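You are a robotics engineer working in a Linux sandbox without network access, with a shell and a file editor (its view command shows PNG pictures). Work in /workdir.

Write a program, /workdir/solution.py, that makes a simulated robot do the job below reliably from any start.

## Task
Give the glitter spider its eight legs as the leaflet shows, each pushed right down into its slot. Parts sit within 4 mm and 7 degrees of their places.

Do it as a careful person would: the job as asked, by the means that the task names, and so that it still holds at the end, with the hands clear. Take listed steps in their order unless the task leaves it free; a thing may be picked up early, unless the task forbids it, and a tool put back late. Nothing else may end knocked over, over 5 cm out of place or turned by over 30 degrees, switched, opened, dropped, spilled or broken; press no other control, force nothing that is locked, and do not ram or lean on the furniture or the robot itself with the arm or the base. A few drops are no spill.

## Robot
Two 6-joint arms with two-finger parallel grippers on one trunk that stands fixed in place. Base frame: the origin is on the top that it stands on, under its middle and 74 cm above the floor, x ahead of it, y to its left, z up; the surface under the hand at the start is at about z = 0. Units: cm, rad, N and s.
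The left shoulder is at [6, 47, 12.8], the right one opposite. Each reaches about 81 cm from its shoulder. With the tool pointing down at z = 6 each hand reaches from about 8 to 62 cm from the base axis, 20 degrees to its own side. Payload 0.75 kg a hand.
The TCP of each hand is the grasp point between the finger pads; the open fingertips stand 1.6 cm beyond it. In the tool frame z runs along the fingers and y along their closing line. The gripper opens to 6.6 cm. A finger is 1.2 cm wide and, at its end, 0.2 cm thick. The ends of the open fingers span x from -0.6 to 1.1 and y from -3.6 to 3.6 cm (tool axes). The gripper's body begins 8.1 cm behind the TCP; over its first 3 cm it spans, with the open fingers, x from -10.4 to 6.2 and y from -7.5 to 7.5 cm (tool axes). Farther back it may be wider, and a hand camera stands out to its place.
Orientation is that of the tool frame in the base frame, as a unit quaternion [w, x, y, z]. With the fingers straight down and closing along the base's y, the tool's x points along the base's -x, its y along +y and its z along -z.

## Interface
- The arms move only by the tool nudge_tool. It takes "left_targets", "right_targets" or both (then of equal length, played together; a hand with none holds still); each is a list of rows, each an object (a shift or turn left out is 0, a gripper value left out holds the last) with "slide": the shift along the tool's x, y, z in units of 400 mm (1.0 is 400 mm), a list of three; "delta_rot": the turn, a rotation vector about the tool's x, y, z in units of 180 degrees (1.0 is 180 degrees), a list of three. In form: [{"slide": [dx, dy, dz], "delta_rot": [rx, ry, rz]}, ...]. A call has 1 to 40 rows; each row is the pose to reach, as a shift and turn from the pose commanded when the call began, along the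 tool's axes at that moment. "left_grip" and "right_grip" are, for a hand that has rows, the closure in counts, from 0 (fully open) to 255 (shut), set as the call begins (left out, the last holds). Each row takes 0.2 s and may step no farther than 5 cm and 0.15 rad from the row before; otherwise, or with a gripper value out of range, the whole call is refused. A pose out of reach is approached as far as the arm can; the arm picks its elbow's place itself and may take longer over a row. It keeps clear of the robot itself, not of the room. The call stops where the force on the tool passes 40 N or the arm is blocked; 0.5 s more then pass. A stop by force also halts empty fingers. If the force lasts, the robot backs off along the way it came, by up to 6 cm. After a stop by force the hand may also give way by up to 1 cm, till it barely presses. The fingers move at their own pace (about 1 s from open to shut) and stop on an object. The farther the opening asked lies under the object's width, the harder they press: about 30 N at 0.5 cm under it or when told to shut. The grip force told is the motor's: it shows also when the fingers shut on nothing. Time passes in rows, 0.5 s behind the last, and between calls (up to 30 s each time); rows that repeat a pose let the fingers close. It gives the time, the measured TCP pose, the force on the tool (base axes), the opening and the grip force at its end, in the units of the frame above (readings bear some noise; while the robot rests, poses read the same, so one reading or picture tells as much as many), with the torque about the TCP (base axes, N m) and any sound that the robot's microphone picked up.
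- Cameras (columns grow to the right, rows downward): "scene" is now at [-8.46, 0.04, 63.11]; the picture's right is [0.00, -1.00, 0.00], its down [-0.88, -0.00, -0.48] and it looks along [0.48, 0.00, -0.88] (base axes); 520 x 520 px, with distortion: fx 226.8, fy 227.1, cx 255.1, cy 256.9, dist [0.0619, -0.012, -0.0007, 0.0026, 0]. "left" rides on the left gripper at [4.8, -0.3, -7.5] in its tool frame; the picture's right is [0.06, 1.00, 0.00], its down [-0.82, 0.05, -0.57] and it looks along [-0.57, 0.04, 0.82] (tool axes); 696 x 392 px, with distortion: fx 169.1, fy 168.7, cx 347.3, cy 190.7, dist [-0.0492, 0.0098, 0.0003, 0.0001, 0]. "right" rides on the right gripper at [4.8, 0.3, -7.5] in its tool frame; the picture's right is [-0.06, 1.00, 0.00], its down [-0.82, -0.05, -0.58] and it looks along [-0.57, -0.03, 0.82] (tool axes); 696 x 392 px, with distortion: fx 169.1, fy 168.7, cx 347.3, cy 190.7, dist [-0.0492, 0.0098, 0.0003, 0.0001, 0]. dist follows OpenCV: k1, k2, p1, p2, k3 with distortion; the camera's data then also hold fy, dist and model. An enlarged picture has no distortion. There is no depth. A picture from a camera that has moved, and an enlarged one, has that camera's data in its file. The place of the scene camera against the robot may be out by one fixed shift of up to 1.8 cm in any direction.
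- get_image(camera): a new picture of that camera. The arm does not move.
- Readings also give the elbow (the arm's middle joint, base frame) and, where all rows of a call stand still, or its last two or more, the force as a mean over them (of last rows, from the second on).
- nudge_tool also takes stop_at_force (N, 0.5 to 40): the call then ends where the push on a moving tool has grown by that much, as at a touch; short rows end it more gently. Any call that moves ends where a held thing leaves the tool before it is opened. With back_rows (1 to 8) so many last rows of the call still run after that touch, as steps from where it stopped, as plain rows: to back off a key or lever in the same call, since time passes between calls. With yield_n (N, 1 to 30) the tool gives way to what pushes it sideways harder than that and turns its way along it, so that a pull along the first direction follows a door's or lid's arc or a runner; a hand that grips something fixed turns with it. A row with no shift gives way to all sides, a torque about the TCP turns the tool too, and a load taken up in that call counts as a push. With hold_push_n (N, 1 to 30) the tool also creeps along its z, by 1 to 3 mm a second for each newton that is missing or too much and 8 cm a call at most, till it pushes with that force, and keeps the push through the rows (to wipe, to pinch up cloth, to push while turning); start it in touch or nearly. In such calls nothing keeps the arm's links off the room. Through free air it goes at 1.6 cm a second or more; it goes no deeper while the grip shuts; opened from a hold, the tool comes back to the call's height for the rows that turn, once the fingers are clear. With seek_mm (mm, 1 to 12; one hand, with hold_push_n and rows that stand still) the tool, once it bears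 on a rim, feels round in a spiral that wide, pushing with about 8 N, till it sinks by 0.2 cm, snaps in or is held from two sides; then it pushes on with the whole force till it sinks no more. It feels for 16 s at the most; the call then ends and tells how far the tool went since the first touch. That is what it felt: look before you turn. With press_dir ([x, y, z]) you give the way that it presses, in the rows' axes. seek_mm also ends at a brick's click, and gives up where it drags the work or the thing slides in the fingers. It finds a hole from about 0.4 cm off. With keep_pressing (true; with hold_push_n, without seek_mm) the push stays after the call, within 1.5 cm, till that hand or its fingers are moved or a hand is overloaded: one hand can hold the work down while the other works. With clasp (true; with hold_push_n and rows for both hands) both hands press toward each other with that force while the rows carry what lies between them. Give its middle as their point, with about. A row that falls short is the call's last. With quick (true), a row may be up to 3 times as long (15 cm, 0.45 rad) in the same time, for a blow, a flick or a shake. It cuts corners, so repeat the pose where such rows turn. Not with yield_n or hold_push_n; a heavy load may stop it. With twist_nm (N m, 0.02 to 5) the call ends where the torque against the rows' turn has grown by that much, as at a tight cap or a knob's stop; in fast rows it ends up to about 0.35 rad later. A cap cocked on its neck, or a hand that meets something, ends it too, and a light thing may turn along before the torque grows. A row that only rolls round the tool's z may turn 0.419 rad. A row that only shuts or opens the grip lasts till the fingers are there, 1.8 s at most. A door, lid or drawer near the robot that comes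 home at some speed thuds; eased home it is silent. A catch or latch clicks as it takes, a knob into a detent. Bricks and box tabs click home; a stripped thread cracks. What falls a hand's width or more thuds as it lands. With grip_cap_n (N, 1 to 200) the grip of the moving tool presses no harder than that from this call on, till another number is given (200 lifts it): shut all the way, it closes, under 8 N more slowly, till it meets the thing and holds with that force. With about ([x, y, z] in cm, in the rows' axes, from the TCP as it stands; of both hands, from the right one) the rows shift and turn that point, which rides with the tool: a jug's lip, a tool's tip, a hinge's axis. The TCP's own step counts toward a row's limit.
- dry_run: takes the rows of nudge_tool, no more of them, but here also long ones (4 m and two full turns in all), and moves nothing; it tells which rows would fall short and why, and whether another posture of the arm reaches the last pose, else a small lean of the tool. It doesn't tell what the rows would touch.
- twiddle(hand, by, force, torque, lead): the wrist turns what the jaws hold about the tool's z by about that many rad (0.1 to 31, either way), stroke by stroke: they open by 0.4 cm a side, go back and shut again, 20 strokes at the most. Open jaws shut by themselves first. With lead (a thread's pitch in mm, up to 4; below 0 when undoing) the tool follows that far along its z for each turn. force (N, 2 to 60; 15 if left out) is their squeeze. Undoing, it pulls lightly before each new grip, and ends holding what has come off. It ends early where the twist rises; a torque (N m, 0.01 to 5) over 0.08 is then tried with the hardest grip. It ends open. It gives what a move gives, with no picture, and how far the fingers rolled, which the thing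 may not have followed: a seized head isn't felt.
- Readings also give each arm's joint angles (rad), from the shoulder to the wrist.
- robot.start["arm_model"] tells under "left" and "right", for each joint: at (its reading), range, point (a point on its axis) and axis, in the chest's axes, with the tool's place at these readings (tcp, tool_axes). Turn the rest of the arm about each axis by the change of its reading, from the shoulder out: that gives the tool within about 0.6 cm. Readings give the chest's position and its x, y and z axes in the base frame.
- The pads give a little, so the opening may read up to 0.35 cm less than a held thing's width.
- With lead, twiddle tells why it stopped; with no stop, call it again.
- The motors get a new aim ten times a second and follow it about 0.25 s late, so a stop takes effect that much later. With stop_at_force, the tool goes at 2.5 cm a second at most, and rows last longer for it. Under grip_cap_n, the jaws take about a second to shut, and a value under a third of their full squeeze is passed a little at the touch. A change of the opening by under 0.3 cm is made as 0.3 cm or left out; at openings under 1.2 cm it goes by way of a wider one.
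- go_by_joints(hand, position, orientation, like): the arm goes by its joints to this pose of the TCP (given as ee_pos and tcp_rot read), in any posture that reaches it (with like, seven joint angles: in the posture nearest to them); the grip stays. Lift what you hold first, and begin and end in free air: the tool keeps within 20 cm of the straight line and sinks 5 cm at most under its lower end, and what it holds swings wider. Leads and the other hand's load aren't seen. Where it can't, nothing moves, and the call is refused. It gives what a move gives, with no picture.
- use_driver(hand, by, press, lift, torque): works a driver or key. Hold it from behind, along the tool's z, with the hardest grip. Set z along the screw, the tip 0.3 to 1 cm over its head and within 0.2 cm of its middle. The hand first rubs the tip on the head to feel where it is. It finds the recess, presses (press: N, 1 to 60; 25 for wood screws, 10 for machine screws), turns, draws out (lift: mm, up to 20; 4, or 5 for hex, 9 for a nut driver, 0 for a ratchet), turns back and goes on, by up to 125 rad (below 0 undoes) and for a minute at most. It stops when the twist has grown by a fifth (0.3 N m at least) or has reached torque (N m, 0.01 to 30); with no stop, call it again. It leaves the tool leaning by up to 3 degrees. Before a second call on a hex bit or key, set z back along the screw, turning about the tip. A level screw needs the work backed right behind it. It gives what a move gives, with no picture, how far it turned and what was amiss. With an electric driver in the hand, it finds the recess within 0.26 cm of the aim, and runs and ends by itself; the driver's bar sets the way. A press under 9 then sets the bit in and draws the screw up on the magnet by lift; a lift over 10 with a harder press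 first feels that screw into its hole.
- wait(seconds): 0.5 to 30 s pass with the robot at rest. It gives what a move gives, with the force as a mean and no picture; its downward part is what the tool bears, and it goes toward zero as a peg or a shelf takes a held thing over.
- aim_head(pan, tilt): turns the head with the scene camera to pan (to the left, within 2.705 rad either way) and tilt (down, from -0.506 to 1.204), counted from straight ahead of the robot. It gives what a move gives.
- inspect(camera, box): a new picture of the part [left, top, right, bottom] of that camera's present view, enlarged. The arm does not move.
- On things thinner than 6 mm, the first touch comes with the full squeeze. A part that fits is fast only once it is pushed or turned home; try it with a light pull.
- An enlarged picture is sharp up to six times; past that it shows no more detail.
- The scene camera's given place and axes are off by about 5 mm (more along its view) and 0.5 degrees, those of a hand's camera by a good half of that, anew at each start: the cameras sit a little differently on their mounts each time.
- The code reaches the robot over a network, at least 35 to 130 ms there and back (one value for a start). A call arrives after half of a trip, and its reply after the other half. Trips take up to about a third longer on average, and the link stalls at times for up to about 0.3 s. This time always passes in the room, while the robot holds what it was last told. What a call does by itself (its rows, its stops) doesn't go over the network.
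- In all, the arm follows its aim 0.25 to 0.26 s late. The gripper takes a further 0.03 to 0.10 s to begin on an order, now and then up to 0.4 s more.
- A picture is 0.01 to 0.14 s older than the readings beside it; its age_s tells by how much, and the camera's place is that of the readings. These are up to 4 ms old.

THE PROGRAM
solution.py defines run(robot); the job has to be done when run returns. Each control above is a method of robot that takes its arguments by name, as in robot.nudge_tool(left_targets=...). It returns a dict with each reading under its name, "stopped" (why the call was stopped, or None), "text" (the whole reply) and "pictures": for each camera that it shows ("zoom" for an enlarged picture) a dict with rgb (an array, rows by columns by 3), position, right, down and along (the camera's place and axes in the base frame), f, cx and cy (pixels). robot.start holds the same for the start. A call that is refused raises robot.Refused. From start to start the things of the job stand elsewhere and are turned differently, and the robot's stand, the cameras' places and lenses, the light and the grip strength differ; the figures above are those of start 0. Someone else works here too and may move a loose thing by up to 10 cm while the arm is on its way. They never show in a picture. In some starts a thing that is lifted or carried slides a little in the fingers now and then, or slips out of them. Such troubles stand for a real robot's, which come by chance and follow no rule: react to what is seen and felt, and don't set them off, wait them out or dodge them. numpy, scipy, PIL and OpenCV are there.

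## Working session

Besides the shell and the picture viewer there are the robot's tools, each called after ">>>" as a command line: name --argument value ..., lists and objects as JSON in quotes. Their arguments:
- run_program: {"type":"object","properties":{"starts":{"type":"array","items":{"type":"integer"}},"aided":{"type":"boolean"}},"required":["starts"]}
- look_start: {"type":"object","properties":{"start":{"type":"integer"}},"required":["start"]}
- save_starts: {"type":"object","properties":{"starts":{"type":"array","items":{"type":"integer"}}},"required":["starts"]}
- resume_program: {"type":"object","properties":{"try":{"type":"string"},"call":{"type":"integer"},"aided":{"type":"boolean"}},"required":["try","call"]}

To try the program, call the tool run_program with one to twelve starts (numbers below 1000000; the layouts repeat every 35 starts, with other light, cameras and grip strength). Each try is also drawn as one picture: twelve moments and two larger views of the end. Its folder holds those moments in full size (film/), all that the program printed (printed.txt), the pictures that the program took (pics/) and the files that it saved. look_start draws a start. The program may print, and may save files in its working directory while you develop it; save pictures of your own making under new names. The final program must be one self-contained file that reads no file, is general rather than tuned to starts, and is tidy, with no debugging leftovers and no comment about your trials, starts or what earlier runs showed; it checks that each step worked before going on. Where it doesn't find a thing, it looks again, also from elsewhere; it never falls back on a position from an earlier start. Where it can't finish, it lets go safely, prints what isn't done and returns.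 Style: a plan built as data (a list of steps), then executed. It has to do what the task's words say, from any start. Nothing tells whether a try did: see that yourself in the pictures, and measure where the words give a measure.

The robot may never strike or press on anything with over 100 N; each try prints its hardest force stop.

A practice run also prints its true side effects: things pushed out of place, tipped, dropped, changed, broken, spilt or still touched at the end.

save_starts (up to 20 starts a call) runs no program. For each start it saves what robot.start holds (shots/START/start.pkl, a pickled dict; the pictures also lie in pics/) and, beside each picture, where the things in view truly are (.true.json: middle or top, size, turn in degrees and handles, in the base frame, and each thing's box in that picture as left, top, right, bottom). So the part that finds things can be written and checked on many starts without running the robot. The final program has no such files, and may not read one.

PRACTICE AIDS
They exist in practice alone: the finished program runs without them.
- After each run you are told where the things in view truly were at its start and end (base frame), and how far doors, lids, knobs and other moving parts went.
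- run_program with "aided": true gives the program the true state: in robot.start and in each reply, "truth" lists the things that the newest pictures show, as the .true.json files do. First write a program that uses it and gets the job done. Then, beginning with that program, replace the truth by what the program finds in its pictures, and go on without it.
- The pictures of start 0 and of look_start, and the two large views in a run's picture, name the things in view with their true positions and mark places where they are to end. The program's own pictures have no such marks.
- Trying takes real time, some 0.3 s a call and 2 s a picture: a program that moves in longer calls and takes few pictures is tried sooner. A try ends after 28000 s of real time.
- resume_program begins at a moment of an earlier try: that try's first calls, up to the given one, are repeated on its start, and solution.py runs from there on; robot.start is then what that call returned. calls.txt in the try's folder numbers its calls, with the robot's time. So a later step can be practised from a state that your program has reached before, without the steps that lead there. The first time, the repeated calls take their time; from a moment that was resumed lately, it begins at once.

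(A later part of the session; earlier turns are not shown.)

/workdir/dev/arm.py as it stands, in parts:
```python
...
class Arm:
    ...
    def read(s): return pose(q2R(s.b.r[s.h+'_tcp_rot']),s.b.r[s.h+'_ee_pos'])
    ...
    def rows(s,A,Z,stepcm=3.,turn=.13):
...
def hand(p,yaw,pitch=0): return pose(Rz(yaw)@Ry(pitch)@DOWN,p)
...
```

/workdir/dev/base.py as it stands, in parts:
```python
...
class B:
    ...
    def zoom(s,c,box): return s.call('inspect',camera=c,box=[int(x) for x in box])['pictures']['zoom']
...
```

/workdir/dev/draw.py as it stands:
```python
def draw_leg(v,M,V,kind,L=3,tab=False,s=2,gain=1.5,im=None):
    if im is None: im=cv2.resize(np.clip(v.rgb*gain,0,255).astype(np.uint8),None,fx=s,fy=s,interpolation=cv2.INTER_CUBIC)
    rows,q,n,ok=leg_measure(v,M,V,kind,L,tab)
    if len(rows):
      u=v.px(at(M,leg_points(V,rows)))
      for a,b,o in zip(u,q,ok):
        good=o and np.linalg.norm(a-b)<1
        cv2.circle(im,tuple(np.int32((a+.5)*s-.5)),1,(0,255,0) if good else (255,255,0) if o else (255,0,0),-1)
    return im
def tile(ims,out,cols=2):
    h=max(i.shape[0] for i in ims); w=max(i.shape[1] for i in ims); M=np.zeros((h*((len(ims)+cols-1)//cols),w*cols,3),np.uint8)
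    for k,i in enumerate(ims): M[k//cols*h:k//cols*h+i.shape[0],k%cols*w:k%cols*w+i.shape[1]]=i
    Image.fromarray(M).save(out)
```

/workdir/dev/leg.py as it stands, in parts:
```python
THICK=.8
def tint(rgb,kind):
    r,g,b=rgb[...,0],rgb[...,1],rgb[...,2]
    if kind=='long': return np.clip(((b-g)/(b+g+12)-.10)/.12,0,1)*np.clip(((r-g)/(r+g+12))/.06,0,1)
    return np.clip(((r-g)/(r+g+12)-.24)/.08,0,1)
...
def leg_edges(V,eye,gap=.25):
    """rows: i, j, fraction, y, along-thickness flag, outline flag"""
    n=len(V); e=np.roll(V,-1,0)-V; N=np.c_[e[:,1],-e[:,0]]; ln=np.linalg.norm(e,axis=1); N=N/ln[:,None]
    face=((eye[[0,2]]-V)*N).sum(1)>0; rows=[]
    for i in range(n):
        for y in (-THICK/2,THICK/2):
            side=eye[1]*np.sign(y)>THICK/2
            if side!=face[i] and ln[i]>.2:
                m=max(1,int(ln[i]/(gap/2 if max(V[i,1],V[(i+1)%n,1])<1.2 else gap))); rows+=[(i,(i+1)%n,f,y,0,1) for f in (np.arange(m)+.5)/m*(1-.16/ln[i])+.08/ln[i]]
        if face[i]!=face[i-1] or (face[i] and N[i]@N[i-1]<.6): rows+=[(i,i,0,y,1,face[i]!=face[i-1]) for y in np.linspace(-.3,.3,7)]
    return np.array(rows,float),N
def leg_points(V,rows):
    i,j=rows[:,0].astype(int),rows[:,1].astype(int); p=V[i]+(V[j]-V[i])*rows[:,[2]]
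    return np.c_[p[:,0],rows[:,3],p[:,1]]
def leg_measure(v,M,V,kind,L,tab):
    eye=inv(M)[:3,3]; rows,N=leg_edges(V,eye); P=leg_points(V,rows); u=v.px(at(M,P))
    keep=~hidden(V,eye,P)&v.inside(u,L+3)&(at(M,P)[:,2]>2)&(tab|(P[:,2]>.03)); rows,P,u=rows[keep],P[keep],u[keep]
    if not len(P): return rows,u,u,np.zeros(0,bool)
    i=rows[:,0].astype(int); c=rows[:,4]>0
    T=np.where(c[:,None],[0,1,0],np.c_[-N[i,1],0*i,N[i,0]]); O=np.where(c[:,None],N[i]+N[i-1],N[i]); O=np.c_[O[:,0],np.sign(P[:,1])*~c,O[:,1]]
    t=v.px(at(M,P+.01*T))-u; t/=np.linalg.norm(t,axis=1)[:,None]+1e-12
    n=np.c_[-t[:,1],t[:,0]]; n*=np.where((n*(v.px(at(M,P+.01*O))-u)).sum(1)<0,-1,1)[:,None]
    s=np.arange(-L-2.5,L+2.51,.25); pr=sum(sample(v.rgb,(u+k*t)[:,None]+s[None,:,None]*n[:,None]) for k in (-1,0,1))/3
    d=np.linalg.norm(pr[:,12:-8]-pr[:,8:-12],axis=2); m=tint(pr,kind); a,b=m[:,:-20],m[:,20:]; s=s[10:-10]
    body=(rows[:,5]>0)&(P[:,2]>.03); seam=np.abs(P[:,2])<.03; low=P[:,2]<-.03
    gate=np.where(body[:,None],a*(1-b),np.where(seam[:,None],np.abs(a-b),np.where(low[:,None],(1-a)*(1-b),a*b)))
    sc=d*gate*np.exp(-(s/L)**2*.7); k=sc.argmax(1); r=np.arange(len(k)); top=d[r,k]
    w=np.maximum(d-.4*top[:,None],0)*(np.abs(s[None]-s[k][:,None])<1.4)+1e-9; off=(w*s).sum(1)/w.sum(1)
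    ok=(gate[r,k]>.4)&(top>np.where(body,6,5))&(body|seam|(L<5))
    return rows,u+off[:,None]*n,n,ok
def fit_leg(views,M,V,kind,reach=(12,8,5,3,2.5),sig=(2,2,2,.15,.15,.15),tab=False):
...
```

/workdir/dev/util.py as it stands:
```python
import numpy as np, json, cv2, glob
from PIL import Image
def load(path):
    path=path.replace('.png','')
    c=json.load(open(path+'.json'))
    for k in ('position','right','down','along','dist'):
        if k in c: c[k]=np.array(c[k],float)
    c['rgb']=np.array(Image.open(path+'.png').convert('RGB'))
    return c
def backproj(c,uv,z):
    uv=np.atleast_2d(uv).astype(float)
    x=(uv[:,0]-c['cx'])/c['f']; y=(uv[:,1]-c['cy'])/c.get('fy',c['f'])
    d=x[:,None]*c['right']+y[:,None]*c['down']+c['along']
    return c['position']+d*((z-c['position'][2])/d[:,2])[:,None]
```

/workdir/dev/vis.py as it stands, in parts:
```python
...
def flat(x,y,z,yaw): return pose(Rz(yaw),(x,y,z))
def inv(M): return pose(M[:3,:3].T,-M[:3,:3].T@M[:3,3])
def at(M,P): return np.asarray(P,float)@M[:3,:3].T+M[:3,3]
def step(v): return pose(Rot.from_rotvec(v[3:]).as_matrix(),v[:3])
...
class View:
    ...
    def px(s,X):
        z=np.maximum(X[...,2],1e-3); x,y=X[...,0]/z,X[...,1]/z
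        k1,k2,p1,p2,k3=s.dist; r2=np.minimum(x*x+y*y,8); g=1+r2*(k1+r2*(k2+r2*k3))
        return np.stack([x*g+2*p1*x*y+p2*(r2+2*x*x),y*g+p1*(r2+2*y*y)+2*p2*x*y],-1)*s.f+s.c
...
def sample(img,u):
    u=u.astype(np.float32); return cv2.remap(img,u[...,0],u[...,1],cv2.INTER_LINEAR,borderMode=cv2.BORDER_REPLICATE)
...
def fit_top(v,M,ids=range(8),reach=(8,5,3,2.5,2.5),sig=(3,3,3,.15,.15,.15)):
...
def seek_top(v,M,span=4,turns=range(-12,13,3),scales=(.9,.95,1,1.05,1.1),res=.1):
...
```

```bash
cd /workdir; cat >> dev/leg.py <<'E'
def outline(v,M,V,shrink=1):
    m=np.zeros((v.h//shrink,v.w//shrink),np.uint8); A,B=[v.px(at(M,np.c_[V[:,0],np.full(len(V),y),V[:,1]])) for y in (-THICK/2,THICK/2)]
    for q in [A,B]+[np.array([A[i-1],A[i],B[i],B[i-1]]) for i in range(len(V))]:
        cv2.fillPoly(m,[np.int32(np.clip((q+.5)/shrink-.5,-3000,3000)*8)],1,cv2.LINE_8,3)
    return m
def seek_leg(v,M,V,kind,span=.15,turns=(-6,-3,0,3,6)):
    k=2; V=V[V[:,1]>=0] if False else np.c_[V[:,0],np.where(V[:,0]<2,np.maximum(V[:,1],0),V[:,1])]
    t=cv2.resize(tint(v.rgb,kind),(v.w//k,v.h//k),interpolation=cv2.INTER_AREA); pad=int(span*v.f[0]/k); t=np.pad(t,pad); best=(-9,)
    for a in turns:
        N=M@step(np.r_[2,0,3,0,0,0])@flat(0,0,0,a*D)@step(np.r_[-2,0,-3,0,0,0]); m=outline(v,N,V,k)
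        if m.sum()<20: continue
        w=m.astype(np.float32)-.7*(cv2.dilate(m,np.ones((9,9),np.uint8))-m)
        s=cv2.matchTemplate(t,w,cv2.TM_CCORR)/m.sum(); _,sc,_,l=cv2.minMaxLoc(s)
        if sc>best[0]:
            X=at(N,[2,0,3]); N=N.copy(); N[:2,3]+=(np.array(l)-pad)*k/v.f*X[2]; best=(sc,N)
    return best[1],best[0]
E
cat > dev/a8.py <<'E'
from util import *
for f in ('base','vis','kin','arm','leg','draw'): exec(open(f'dev/{f}.py').read())
np.set_printoptions(precision=3,suppress=True,linewidth=170)
tab=[(-1.05,.8),(-1.05,0),(-.8,0),(-.8,-1.7),(-.6,-1.9),(.6,-1.9),(.8,-1.7),(.8,0),(1.05,0),(1.05,.8)]
V0={'long':np.array(tab+[(.9,.8),(2.27,4.56),(4.84,6.63),(8.26,3.27),(10.8,-2.8),(11.15,-3),(11.48,-2.85),(11.55,-2.55),(9.26,3.8),(5.45,8.24),(5.1,8.48),(4.7,8.48),(4.32,8.24),(.82,5.25),(-.75,.8)]),
 'short':np.array(tab+[(.89,.8),(1.62,3.11),(3.77,4.5),(6.42,2.26),(8.41,-2.72),(8.75,-2.98),(9.08,-2.85),(9.16,-2.55),(7.4,2.84),(4.37,6.05),(4.05,6.28),(3.7,6.28),(3.35,6.11),(.35,3.9),(-.75,.8)])}
def rack(c,yaw,size): u=np.array([np.cos(yaw*D),np.sin(yaw*D),0]); return flat(*(np.r_[c,4.2]-u*(size/2-1.05)),yaw*D)
P4,P5,P7='runs/004_start0/pics/','runs/005_start0/pics/','runs/007_start0/pics/'
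items={'long':[(P4+'010',rack([20.2,-28.4],-79,12.6),0),(P4+'009',rack([32.9,31.3],91,12.6),0)]+[(P5+n,rack([20.2,-28.4],-79,12.6),0) for n in('041','044','048')]+[(P7+n,rack([20.2,-28.4],-79,12.6),0) for n in('035','045')]+[(P7+n,hand([30,-8,20],0)@inv(hand([.6,0,2.4],0)),1) for n in('081','082','084','085','087')],
 'short':[(P4+'010',rack([25.8,-26],-79,10.2),0),(P4+'009',rack([20.9,29.9],91,10.2),0)]+[(P5+n,rack([20.9,29.9],91,10.2),0) for n in('029','032','035')]+[(P7+n,rack([20.9,29.9],91,10.2),0) for n in('117','126')]+[(P7+n,hand([30,8,20],0)@inv(hand([.6,0,2.4],0)),1) for n in('161','162','164','165','167')]}
ims=[];res_={}
for kind,V in V0.items():
    vs=[];Ms=[];tabs=[]
    for f,MW,tb in items[kind]:
        v=View(load(f+'_zoom')); M,sc=seek_leg(v,inv(v.pose)@MW,V,kind,span=.04 if '004' in f else .25,turns=range(-12,13,3)); M,n,N,e=fit_leg([v],M,V,kind,reach=(25,16,12,8,5,3,3),tab=tb,sig=(2,2,2,.1,.1,.1)); print(f,round(sc,2),n,N,round(e,2))
        if n>.25*N: vs.append(v);Ms.append(M);tabs.append(tb)
    for L in (5,4,3,3,2.5):
        ms=[leg_measure(v,M,V,kind,L,tb) for v,M,tb in zip(vs,Ms,tabs)]; nv=V.size
        def res(x):
            W=V+x[:nv].reshape(-1,2); o=[((q-v.px(at(M@step(x[nv+6*i:nv+6*i+6]),leg_points(W,rows))))*n).sum(1)*ok for i,(v,M,(rows,q,n,ok)) in enumerate(zip(vs,Ms,ms))]
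            c=np.array([W[1,1],W[2,1],W[7,1],W[8,1],W[1,0]+W[8,0],W[0,0]-W[1,0],W[9,0]-W[8,0],W[2,0]-W[3,0],W[7,0]-W[6,0],W[2,0]+W[7,0],W[4,1]-W[5,1],W[3,1]-W[6,1],W[4,0]+W[5,0],W[0,1]-W[9,1],W[0,1]-W[10,1],W[0,1]-W[-1,1],W[:,0].max()-W[:,0].min()-{'long':12.6,'short':10.2}[kind],W[15,1]+3.0])
            return np.concatenate(o),c,(W-V0[kind]).ravel()
        def full(x):
            o,c,p=res(x); return np.r_[np.sign(o)*np.sqrt(np.log1p((o/.5)**2)),c*300,p*5,x[nv:]*.5]
        r=least_squares(full,np.zeros(nv+6*len(vs)),max_nfev=8); V=V+r.x[:nv].reshape(-1,2); Ms=[M@step(r.x[nv+6*i:nv+6*i+6]) for i,M in enumerate(Ms)]
    print(kind,V.round(2).tolist()); res_[kind]=V
    print([fit_leg([v],M,V,kind,reach=(3,),tab=tb)[1:] for v,M,tb in zip(vs,Ms,tabs)])
    ims+=[draw_leg(v,M,V,kind,tab=tb,s=1) for v,M,tb in list(zip(vs,Ms,tabs))[3::3]]
pickle.dump(res_,open('dev/prof.pkl','wb')); tile(ims,'/tmp/a.png')
E
python3 dev/a8.py
```

```text
Traceback (most recent call last):
  File "/workdir/dev/a8.py", line 15, in <module>
    v=View(load(f+'_zoom')); M,sc=seek_leg(v,inv(v.pose)@MW,V,kind,span=.04 if '004' in f else .25,turns=range(-12,13,3)); M,n,N,e=fit_leg([v],M,V,kind,reach=(25,16,12,8,5,3,3),tab=tb,sig=(2,2,2,.1,.1,.1)); print(f,round(sc,2),n,N,round(e,2))
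                                  ~~~~~~~~^^^^^^^^^^^^^^^^^^^^^^^^^^^^^^^^^^^^^^^^^^^^^^^^^^^^^^^^^^^^^^^^^^^^^^^^^^^^^^^
  File "<string>", line 65, in seek_leg
cv2.error: OpenCV(4.12.0) /io/opencv/modules/imgproc/src/templmatch.cpp:1168: error: (-215:Assertion failed) (depth == CV_8U || depth == CV_32F) && type == _templ.type() && _img.dims() <= 2 in function 'matchTemplate'
```

View /tmp/a.png

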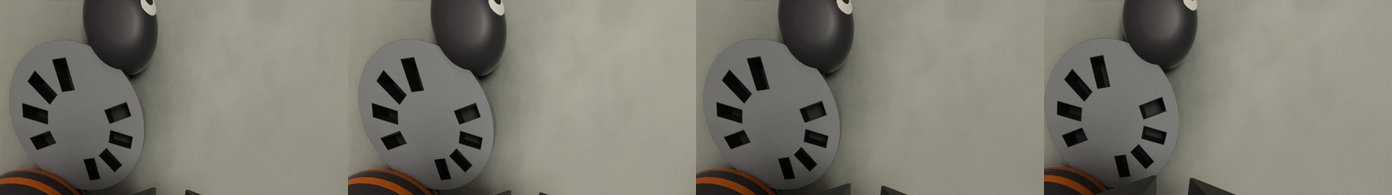

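```bash
cd /workdir; sed -i 's/w=m.astype(np.float32)-.7\*(cv2.dilate(m,np.ones((9,9),np.uint8))-m)/w=np.float32(m-.7*(cv2.dilate(m,np.ones((9,9),np.uint8))-m))/' dev/leg.py; python3 dev/a8.py
```

```text
runs/004_start0/pics/010 0.86 297 297 0.01
runs/004_start0/pics/009 0.87 297 297 0.02
runs/005_start0/pics/041 0.9 276 276 0.01
runs/005_start0/pics/044 0.87 283 283 0.0
runs/005_start0/pics/048 0.71 297 297 0.0
runs/007_start0/pics/035 0.81 0 242 9
runs/007_start0/pics/045 0.78 0 278 9
runs/007_start0/pics/081 0.59 276 276 0.02
runs/007_start0/pics/082 0.24 283 283 0.0
runs/007_start0/pics/084 0.57 304 304 0.01
runs/007_start0/pics/085 0.27 304 304 0.0
runs/007_start0/pics/087 0.58 0 290 9
long [[-1.05, 0.8], [-1.05, -0.0], [-0.8, -0.0], [-0.8, -1.7], [-0.6, -1.9], [0.6, -1.9], [0.8, -1.7], [0.8, -0.0], [1.05, 0.0], [1.05, 0.8], [0.9, 0.8], [2.27, 4.56], [4.84, 6.63], [8.26, 3.27], [10.8, -2.8], [11.15, -3.0], [11.48, -2.85], [11.55, -2.55], [9.26, 3.8], [5.45, 8.24], [5.1, 8.48], [4.7, 8.48], [4.32, 8.24], [0.82, 5.25], [-0.75, 0.8]]
[(297, 297, 7.67767227881173e-05), (297, 297, 0.00021781897717832634), (276, 276, 0.00017239775668323812), (283, 283, 0.0006154204093025972), (297, 297, 0.00018060403106936757), (276, 276, 5.940963126640532e-05), (283, 283, 9.874459294573548e-05), (304, 304, 0.00011531337680876499), (304, 304, 0.00043114293327217723)]
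runs/004_start0/pics/010 0.88 256 256 0.06
runs/004_start0/pics/009 0.87 256 256 0.04
runs/005_start0/pics/029 0.91 242 242 0.0
runs/005_start0/pics/032 0.87 235 235 0.0
runs/005_start0/pics/035 0.63 124 256 0.0
runs/007_start0/pics/117 0.87 0 248 9
runs/007_start0/pics/126 0.91 214 214 0.0
runs/007_start0/pics/161 0.69 242 242 0.0
runs/007_start0/pics/162 0.62 249 249 0.0
runs/007_start0/pics/164 0.68 249 249 0.0
runs/007_start0/pics/165 0.59 235 235 0.0
runs/007_start0/pics/167 0.68 0 242 9
short [[-1.05, 0.8], [-1.05, -0.0], [-0.8, -0.0], [-0.8, -1.7], [-0.6, -1.9], [0.6, -1.9], [0.8, -1.7], [0.8, -0.0], [1.05, -0.0], [1.05, 0.8], [0.89, 0.8], [1.62, 3.11], [3.77, 4.5], [6.42, 2.26], [8.41, -2.72], [8.75, -3.0], [9.08, -2.85], [9.15, -2.55], [7.4, 2.84], [4.37, 6.05], [4.05, 6.28], [3.7, 6.28], [3.35, 6.11], [0.35, 3.9], [-0.75, 0.8]]
[(0, 214, 9), (254, 254, 0.030900825284781663), (240, 240, 5.202319411895702e-05), (233, 233, 7.632865654473488e-05), (138, 254, 6.1454960895226e-09), (214, 214, 0.0005001414679373455), (240, 240, 9.439666042401155e-05), (247, 247, 5.2518373400934834e-05), (247, 247, 0.00020390086605622405), (233, 233, 2.3553508500081827e-05)]
```

View /tmp/a.png

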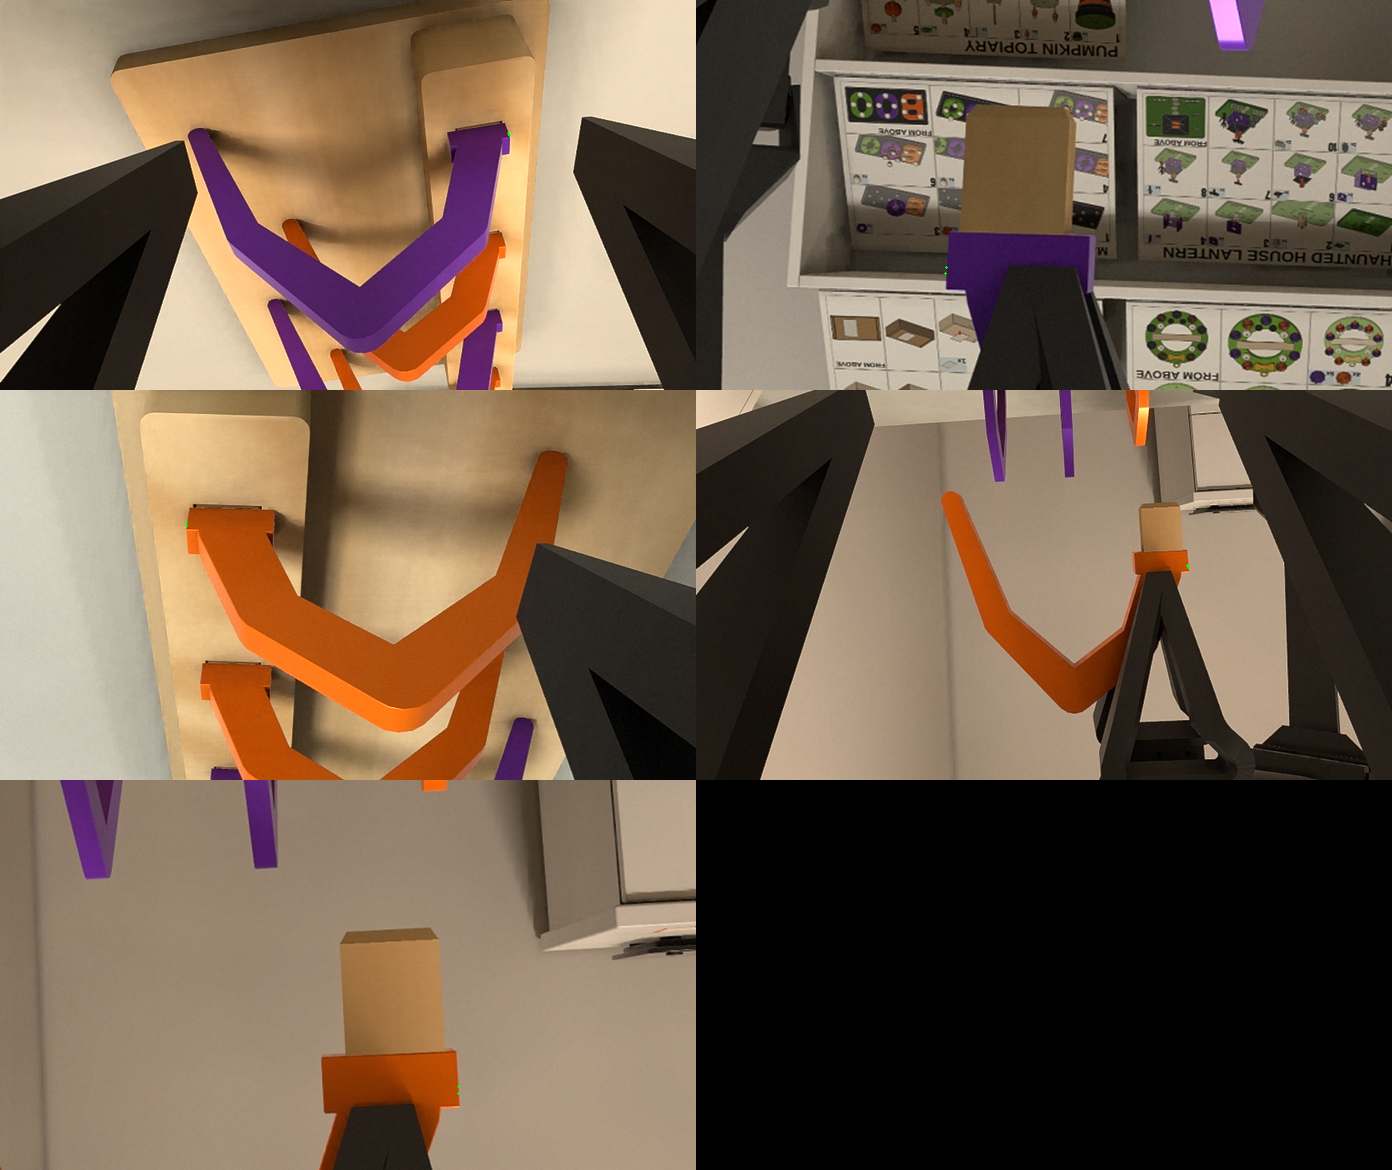

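```bash
cd /workdir; sed -i 's/&(tab|(P/\&(bool(tab)|(P/' dev/leg.py; python3 dev/a8.py
```

```text
runs/004_start0/pics/010 0.86 136 171 0.28
runs/004_start0/pics/009 0.87 98 181 0.79
runs/005_start0/pics/041 0.9 118 158 0.4
runs/005_start0/pics/044 0.87 123 167 0.33
runs/005_start0/pics/048 0.71 82 182 0.5
runs/007_start0/pics/035 0.81 148 154 0.08
runs/007_start0/pics/045 0.78 123 128 0.09
runs/007_start0/pics/081 0.59 161 255 0.34
runs/007_start0/pics/082 0.24 57 88 0.37
runs/007_start0/pics/084 0.57 144 269 0.43
runs/007_start0/pics/085 0.27 48 95 0.45
runs/007_start0/pics/087 0.58 114 261 0.65
long [[-1.09, 0.9], [-1.09, 0.0], [-0.91, 0.0], [-0.91, -1.78], [-0.61, -2.02], [0.61, -2.02], [0.91, -1.78], [0.91, -0.0], [1.09, 0.0], [1.09, 0.9], [0.85, 0.9], [1.92, 4.41], [4.83, 6.79], [8.22, 3.28], [10.77, -2.75], [11.09, -3.0], [11.51, -2.84], [11.51, -2.46], [9.24, 3.92], [5.5, 8.36], [5.13, 8.64], [4.67, 8.64], [4.3, 8.37], [0.64, 5.26], [-0.81, 0.9]]
[(152, 175, 0.08381074065448832), (147, 179, 0.10044951956234), (139, 170, 0.12022799718446865), (141, 158, 0.10210433640003166), (109, 181, 0.25234913302132694), (105, 120, 0.09846384042393702), (125, 132, 0.09036169912642152), (186, 275, 0.12574002750569196), (62, 86, 0.24402011494206646), (161, 275, 0.19030919965263776), (51, 79, 0.10917029604002057), (129, 245, 0.21188017864976444)]
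runs/004_start0/pics/010 0.88 107 124 0.18
runs/004_start0/pics/009 0.87 108 131 0.17
runs/005_start0/pics/029 0.91 83 121 0.5
runs/005_start0/pics/032 0.87 61 124 0.47
runs/005_start0/pics/035 0.63 58 132 0.55
runs/007_start0/pics/117 0.87 100 104 0.13
runs/007_start0/pics/126 0.91 96 99 0.13
runs/007_start0/pics/161 0.69 137 230 0.59
runs/007_start0/pics/162 0.62 58 107 0.54
runs/007_start0/pics/164 0.68 125 221 0.43
runs/007_start0/pics/165 0.59 28 91 0.44
runs/007_start0/pics/167 0.68 87 205 0.39
short [[-1.08, 0.9], [-1.08, 0.0], [-0.91, -0.0], [-0.91, -1.82], [-0.59, -1.82], [0.59, -1.82], [0.91, -1.82], [0.91, 0.0], [1.08, -0.0], [1.08, 0.9], [0.88, 0.9], [1.71, 3.16], [3.83, 4.63], [6.41, 2.28], [8.43, -2.89], [8.73, -3.0], [9.01, -3.01], [9.12, -2.44], [7.44, 2.92], [4.44, 6.22], [4.09, 6.42], [3.67, 6.4], [3.31, 6.16], [0.48, 4.07], [-0.81, 0.9]]
[(114, 128, 0.08086876404059752), (106, 121, 0.05786761672196321), (103, 120, 0.19862051381305082), (94, 132, 0.10682037379709805), (73, 136, 0.11257955819864036), (94, 137, 0.08685446702330496), (111, 114, 0.07233948521106287), (135, 231, 0.12426321013566441), (54, 101, 0.20330586823772254), (141, 224, 0.1388713521504588), (46, 64, 0.11747051664942307), (110, 210, 0.1392735613454121)]
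```

View /tmp/a.png

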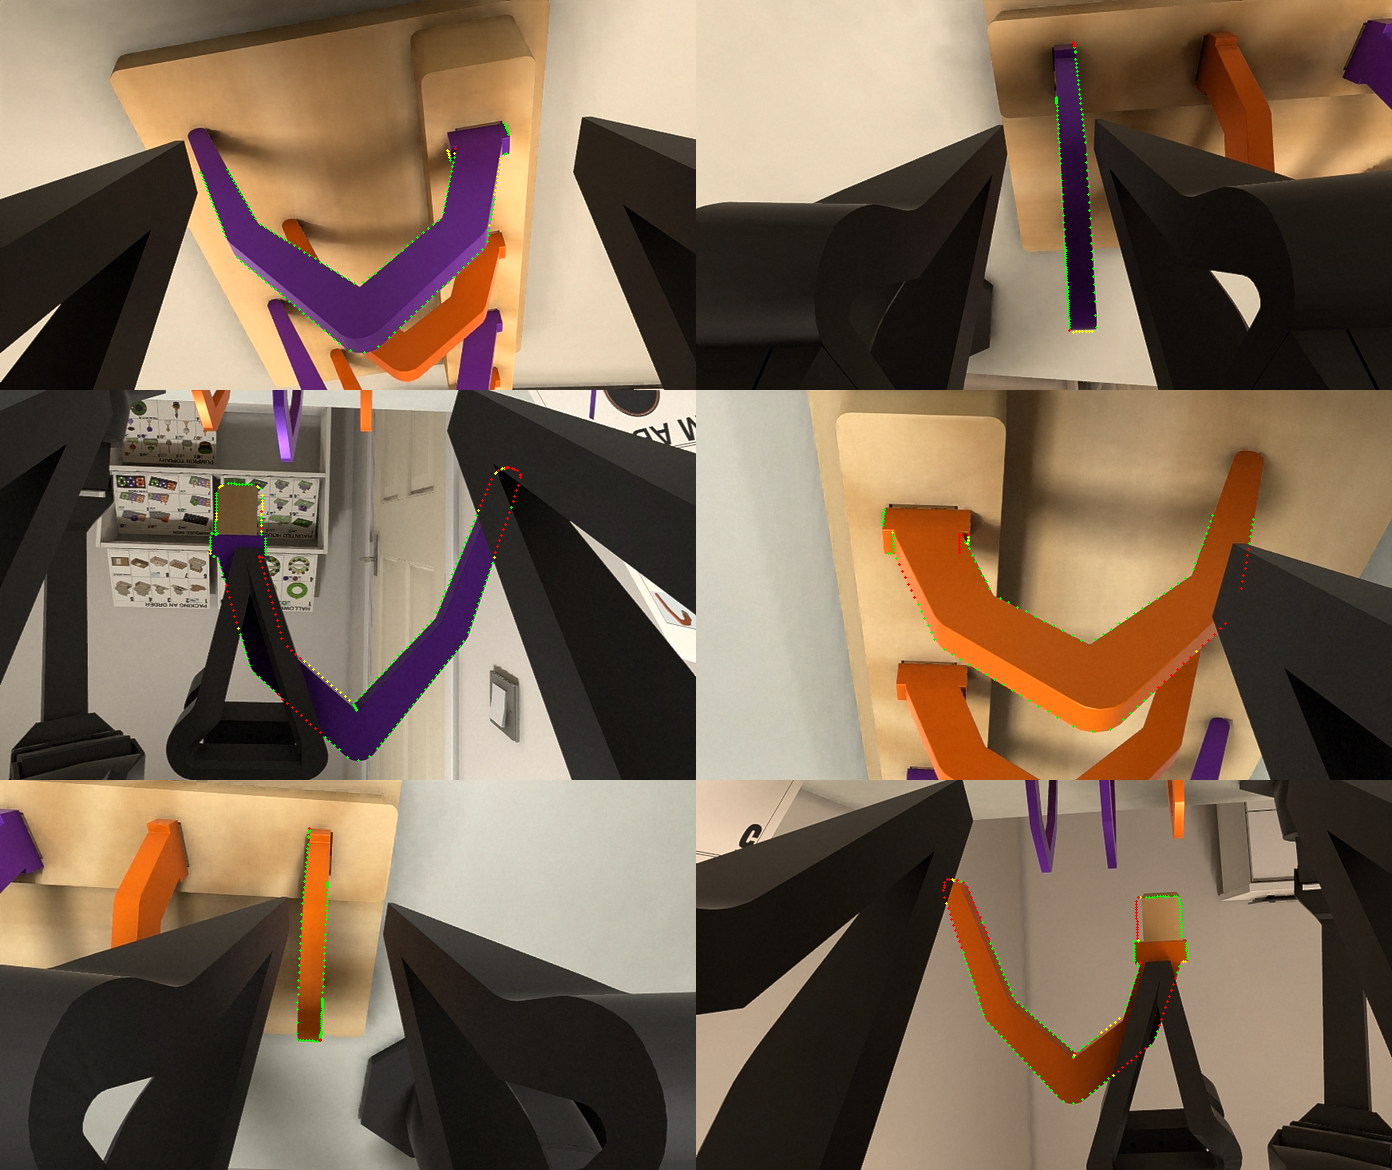

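```bash
cd /workdir; python3 - <<'E'
s=open('dev/leg.py').read()
s=s.replace("&(bool(tab)|(P[:,2]>.03)); rows","&(bool(tab)|(P[:,2]>.03)|(P[:,0]>3)); rows")
s=s.replace("body=(rows[:,5]>0)&(P[:,2]>.03); seam=np.abs(P[:,2])<.03; low=P[:,2]<-.03","root=P[:,0]<3; seam=root&(np.abs(P[:,2])<.03); low=root&(P[:,2]<-.03); body=(rows[:,5]>0)&~seam&~low")
s=s.replace("gap/2 if max(V[i,1],V[(i+1)%n,1])<1.2 else gap","gap/2 if np.abs(V[[i,(i+1)%n]]).max()<2.1 else gap")
open('dev/leg.py','w').write(s)
s=open('dev/a8.py').read()
a=s.index('tab=[');b=s.index('def rack')
s=s[:a]+'''tab=[(-.98,.9),(-.98,0),(-.8,0),(-.8,-1.75),(-.62,-1.95),(.62,-1.95),(.8,-1.75),(.8,0),(1.18,0),(1.18,.9)]
V0={'long':np.array(tab+[(x+.1,y) for x,y in [[0.85, 0.9], [1.92, 4.41], [4.83, 6.79], [8.22, 3.28], [10.77, -2.75], [11.09, -3.0], [11.45, -2.84], [11.51, -2.46], [9.24, 3.92], [5.5, 8.36], [5.13, 8.64], [4.67, 8.64], [4.3, 8.37], [0.64, 5.26], [-0.81, 0.9]]]),
'short':np.array(tab+[(x+.1,y) for x,y in [[0.88, 0.9], [1.71, 3.16], [3.83, 4.63], [6.41, 2.28], [8.40, -2.75], [8.73, -3.0], [9.06, -2.84], [9.12, -2.44], [7.44, 2.92], [4.44, 6.22], [4.09, 6.42], [3.67, 6.4], [3.31, 6.16], [0.48, 4.07], [-0.81, 0.9]]])}
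'''+s[b:]
s=s.replace("W[1,0]+W[8,0],","").replace(",W[15,1]+3.0])","])").replace("size/2-1.05","size/2-.98")
s=s.replace("for L in (5,4,3,3,2.5):","for L in (4.9,4.9,4,3,3,2.5):")
s=s.replace("ims+=[draw_leg(v,M,V,kind,tab=tb,s=1) for v,M,tb in list(zip(vs,Ms,tabs))[3::3]]","ims+=[draw_leg(v,M,V,kind,tab=tb,s=1) for v,M,tb in list(zip(vs,Ms,tabs))[8:10]]").replace("[1:] for v,M,tb in zip(vs,Ms,tabs)])","[1:3] for v,M,tb in zip(vs,Ms,tabs)])").replace("; print(f,round(sc,2),n,N,round(e,2))","")
open('dev/a8.py','w').write(s)
E
python3 dev/a8.py
```

```text
long [[-0.98, 0.9], [-0.98, 0.0], [-0.81, 0.0], [-0.81, -1.79], [-0.72, -2.02], [0.72, -2.02], [0.81, -1.79], [0.81, -0.0], [1.21, 0.0], [1.21, 0.9], [0.96, 0.9], [2.05, 4.42], [4.97, 6.8], [8.35, 3.3], [10.89, -2.72], [11.13, -2.95], [11.62, -2.87], [11.62, -2.45], [9.38, 3.92], [5.55, 8.51], [5.21, 8.66], [4.81, 8.65], [4.43, 8.38], [0.77, 5.26], [-0.7, 0.9]]
[(164, 207), (154, 195), (168, 208), (176, 211), (128, 202), (155, 171), (138, 145), (210, 270), (67, 87), (168, 263), (74, 94), (150, 235)]
short [[-0.97, 0.9], [-0.97, 0.0], [-0.81, -0.0], [-0.81, -1.8], [-0.7, -2.02], [0.7, -2.02], [0.8, -1.8], [0.81, -0.0], [1.2, 0.0], [1.2, 0.9], [1.01, 0.9], [1.85, 3.15], [3.98, 4.62], [6.55, 2.26], [8.55, -2.9], [8.76, -2.99], [9.23, -2.98], [9.23, -2.48], [7.61, 2.88], [4.58, 6.24], [4.21, 6.43], [3.78, 6.37], [3.43, 6.13], [0.61, 4.08], [-0.7, 0.9]]
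[(131, 166), (126, 166), (134, 149), (112, 150), (80, 154), (126, 134), (112, 119), (176, 228), (66, 82), (180, 207), (66, 66), (140, 229)]
```

View /tmp/a.png

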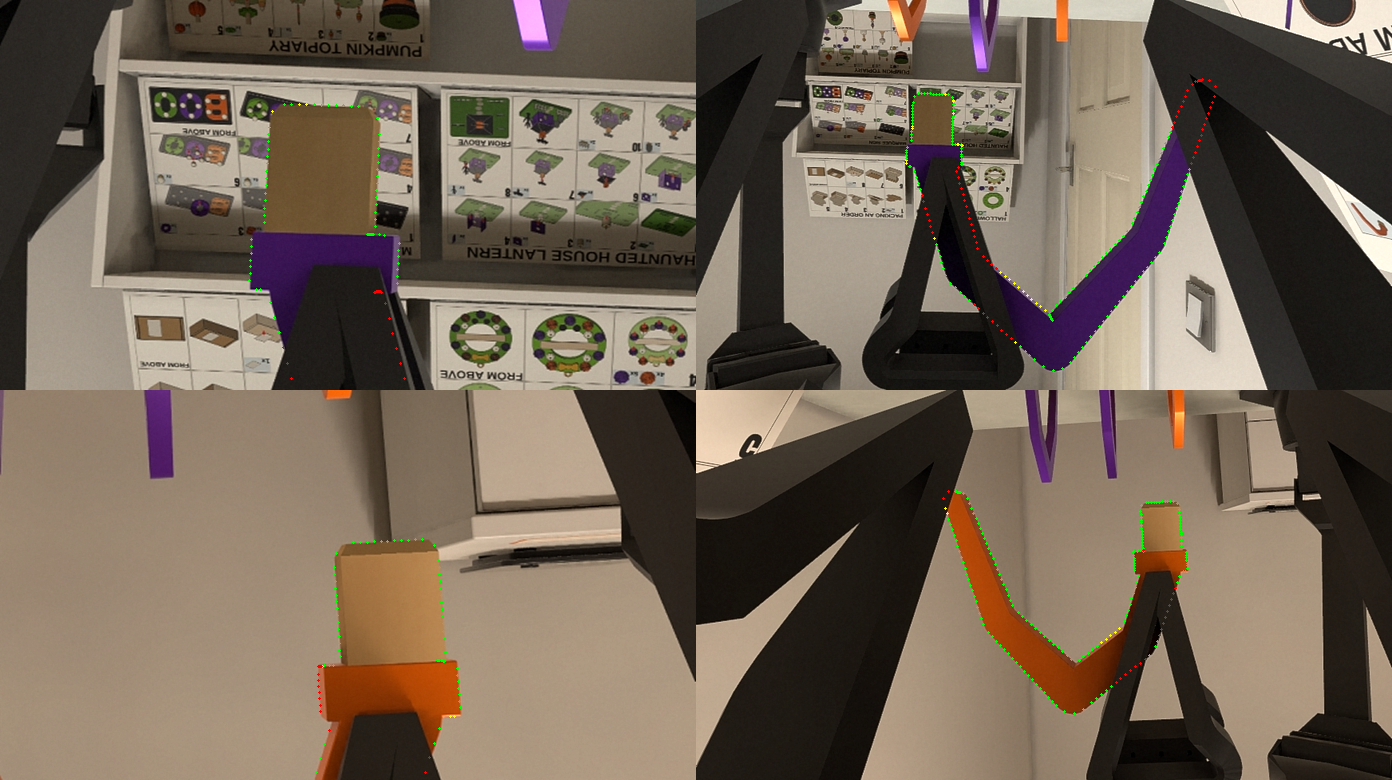

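```bash
cd /workdir
python3 - <<'E'
from PIL import Image
import numpy as np
ims=[Image.open(f'shots/{s}/pics/000_scene.png').crop((100,90,420,370)) for s in range(0,35,2)][:16]
M=Image.new('RGB',(320*4,280*4))
for k,i in enumerate(ims): M.paste(i,(k%4*320,k//4*280))
M.save('/tmp/a.png')
E
```

```text
(no output)
```

View /tmp/a.png

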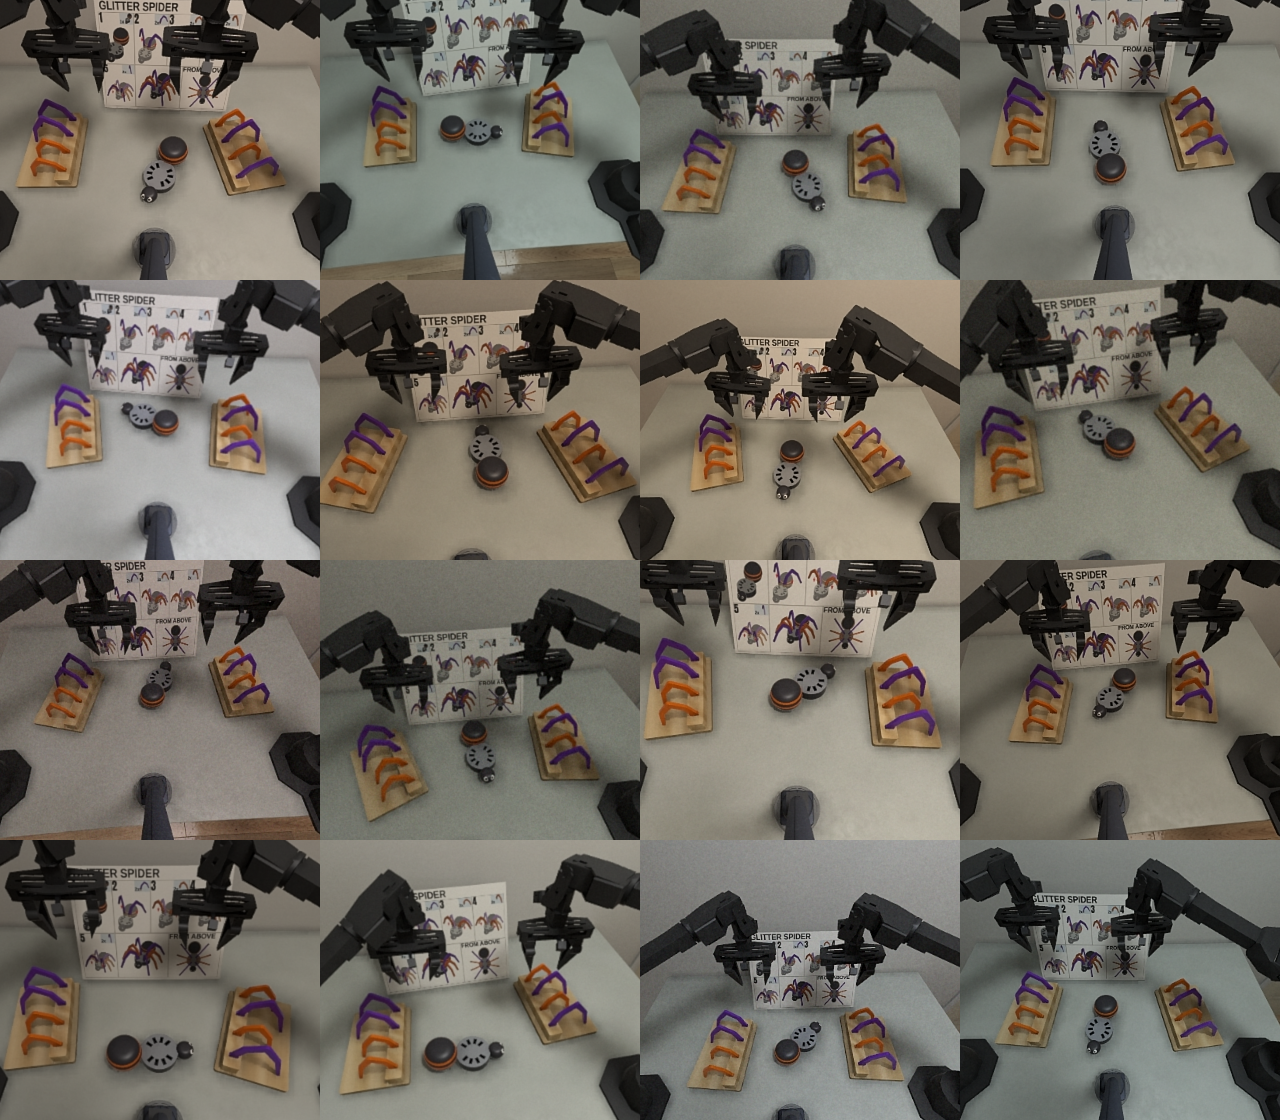

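```bash
cd /workdir; cat > dev/a9.py <<'E'
from util import *
for f in ('base','vis','kin','arm','leg','draw'): exec(open(f'dev/{f}.py').read())
np.set_printoptions(precision=3,suppress=True,linewidth=170)
a=(-117-90)*D; MB=flat(22.3+2.1*np.cos(a),-2.4+2.1*np.sin(a),3,a)
obs={'h':[],'a':[]}; rim=[]; ims=[]
fs=sorted(glob.glob('runs/006_start0/pics/*zoom.png'))
def sil(M,c,r,v):
    e=(inv(M)[:3,3]-c)/r; d=np.linalg.norm(e); u=np.cross(e,[0,1,.1]); u/=np.linalg.norm(u); w=np.cross(e/d,u); t=np.linspace(0,6.28,60)[:,None]
    return v.px(at(M,c+r*(e/d**2+np.sqrt(1-1/d**2)*(u*np.cos(t)+w*np.sin(t)))))
for f in fs:
    v=View(load(f)); M,m=seek_top(v,inv(v.pose)@MB,scales=(1,)); M,n,e=fit_top(v,M,reach=(12,8,5,3,2.5,2.5))
    t=np.radians(np.r_[60:120:3,240:300:3]); r=np.arange(4.4,4.9,.005); P=np.stack([np.cos(t)[:,None]*r,np.sin(t)[:,None]*r,0*t[:,None]*r],-1)
    g=sample(v.rgb.mean(2),v.px(at(M,P))); rim.append(np.median(r[4:-4][(g[:,:-8]-g[:,8:]).argmax(1)]))
    if len(rim) in (1,3,4,16):
        im=np.clip(v.rgb*1.5,0,255).astype(np.uint8)
        for c,r in (([6.4,0,-.7],[2.3]*3),([-8.5,0,.4],[4.5,4.5,3.4])):
            for u in sil(M,np.array(c),np.array(r),v): cv2.circle(im,tuple(np.int32(u)),1,(0,255,0),-1)
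        ims.append(im[:392])
print(np.array(rim)); tile(ims,'/tmp/a.png')
c=load('runs/004_start0/pics/003_zoom'); print(backproj(c,np.array([[62,549],[573,568]])/1.3,0))
E
python3 dev/a9.py
```

```text
[4.737 4.72  4.727 4.735 4.73  4.74  4.73  4.755 4.722 4.715 4.732 4.71  4.74  4.735 4.73  4.707 4.74  4.72  4.73  4.735 4.73  4.75  4.74  4.73  4.73 ]
[[ 50.797  18.889   0.   ]
 [ 48.839 -24.985   0.   ]]
```

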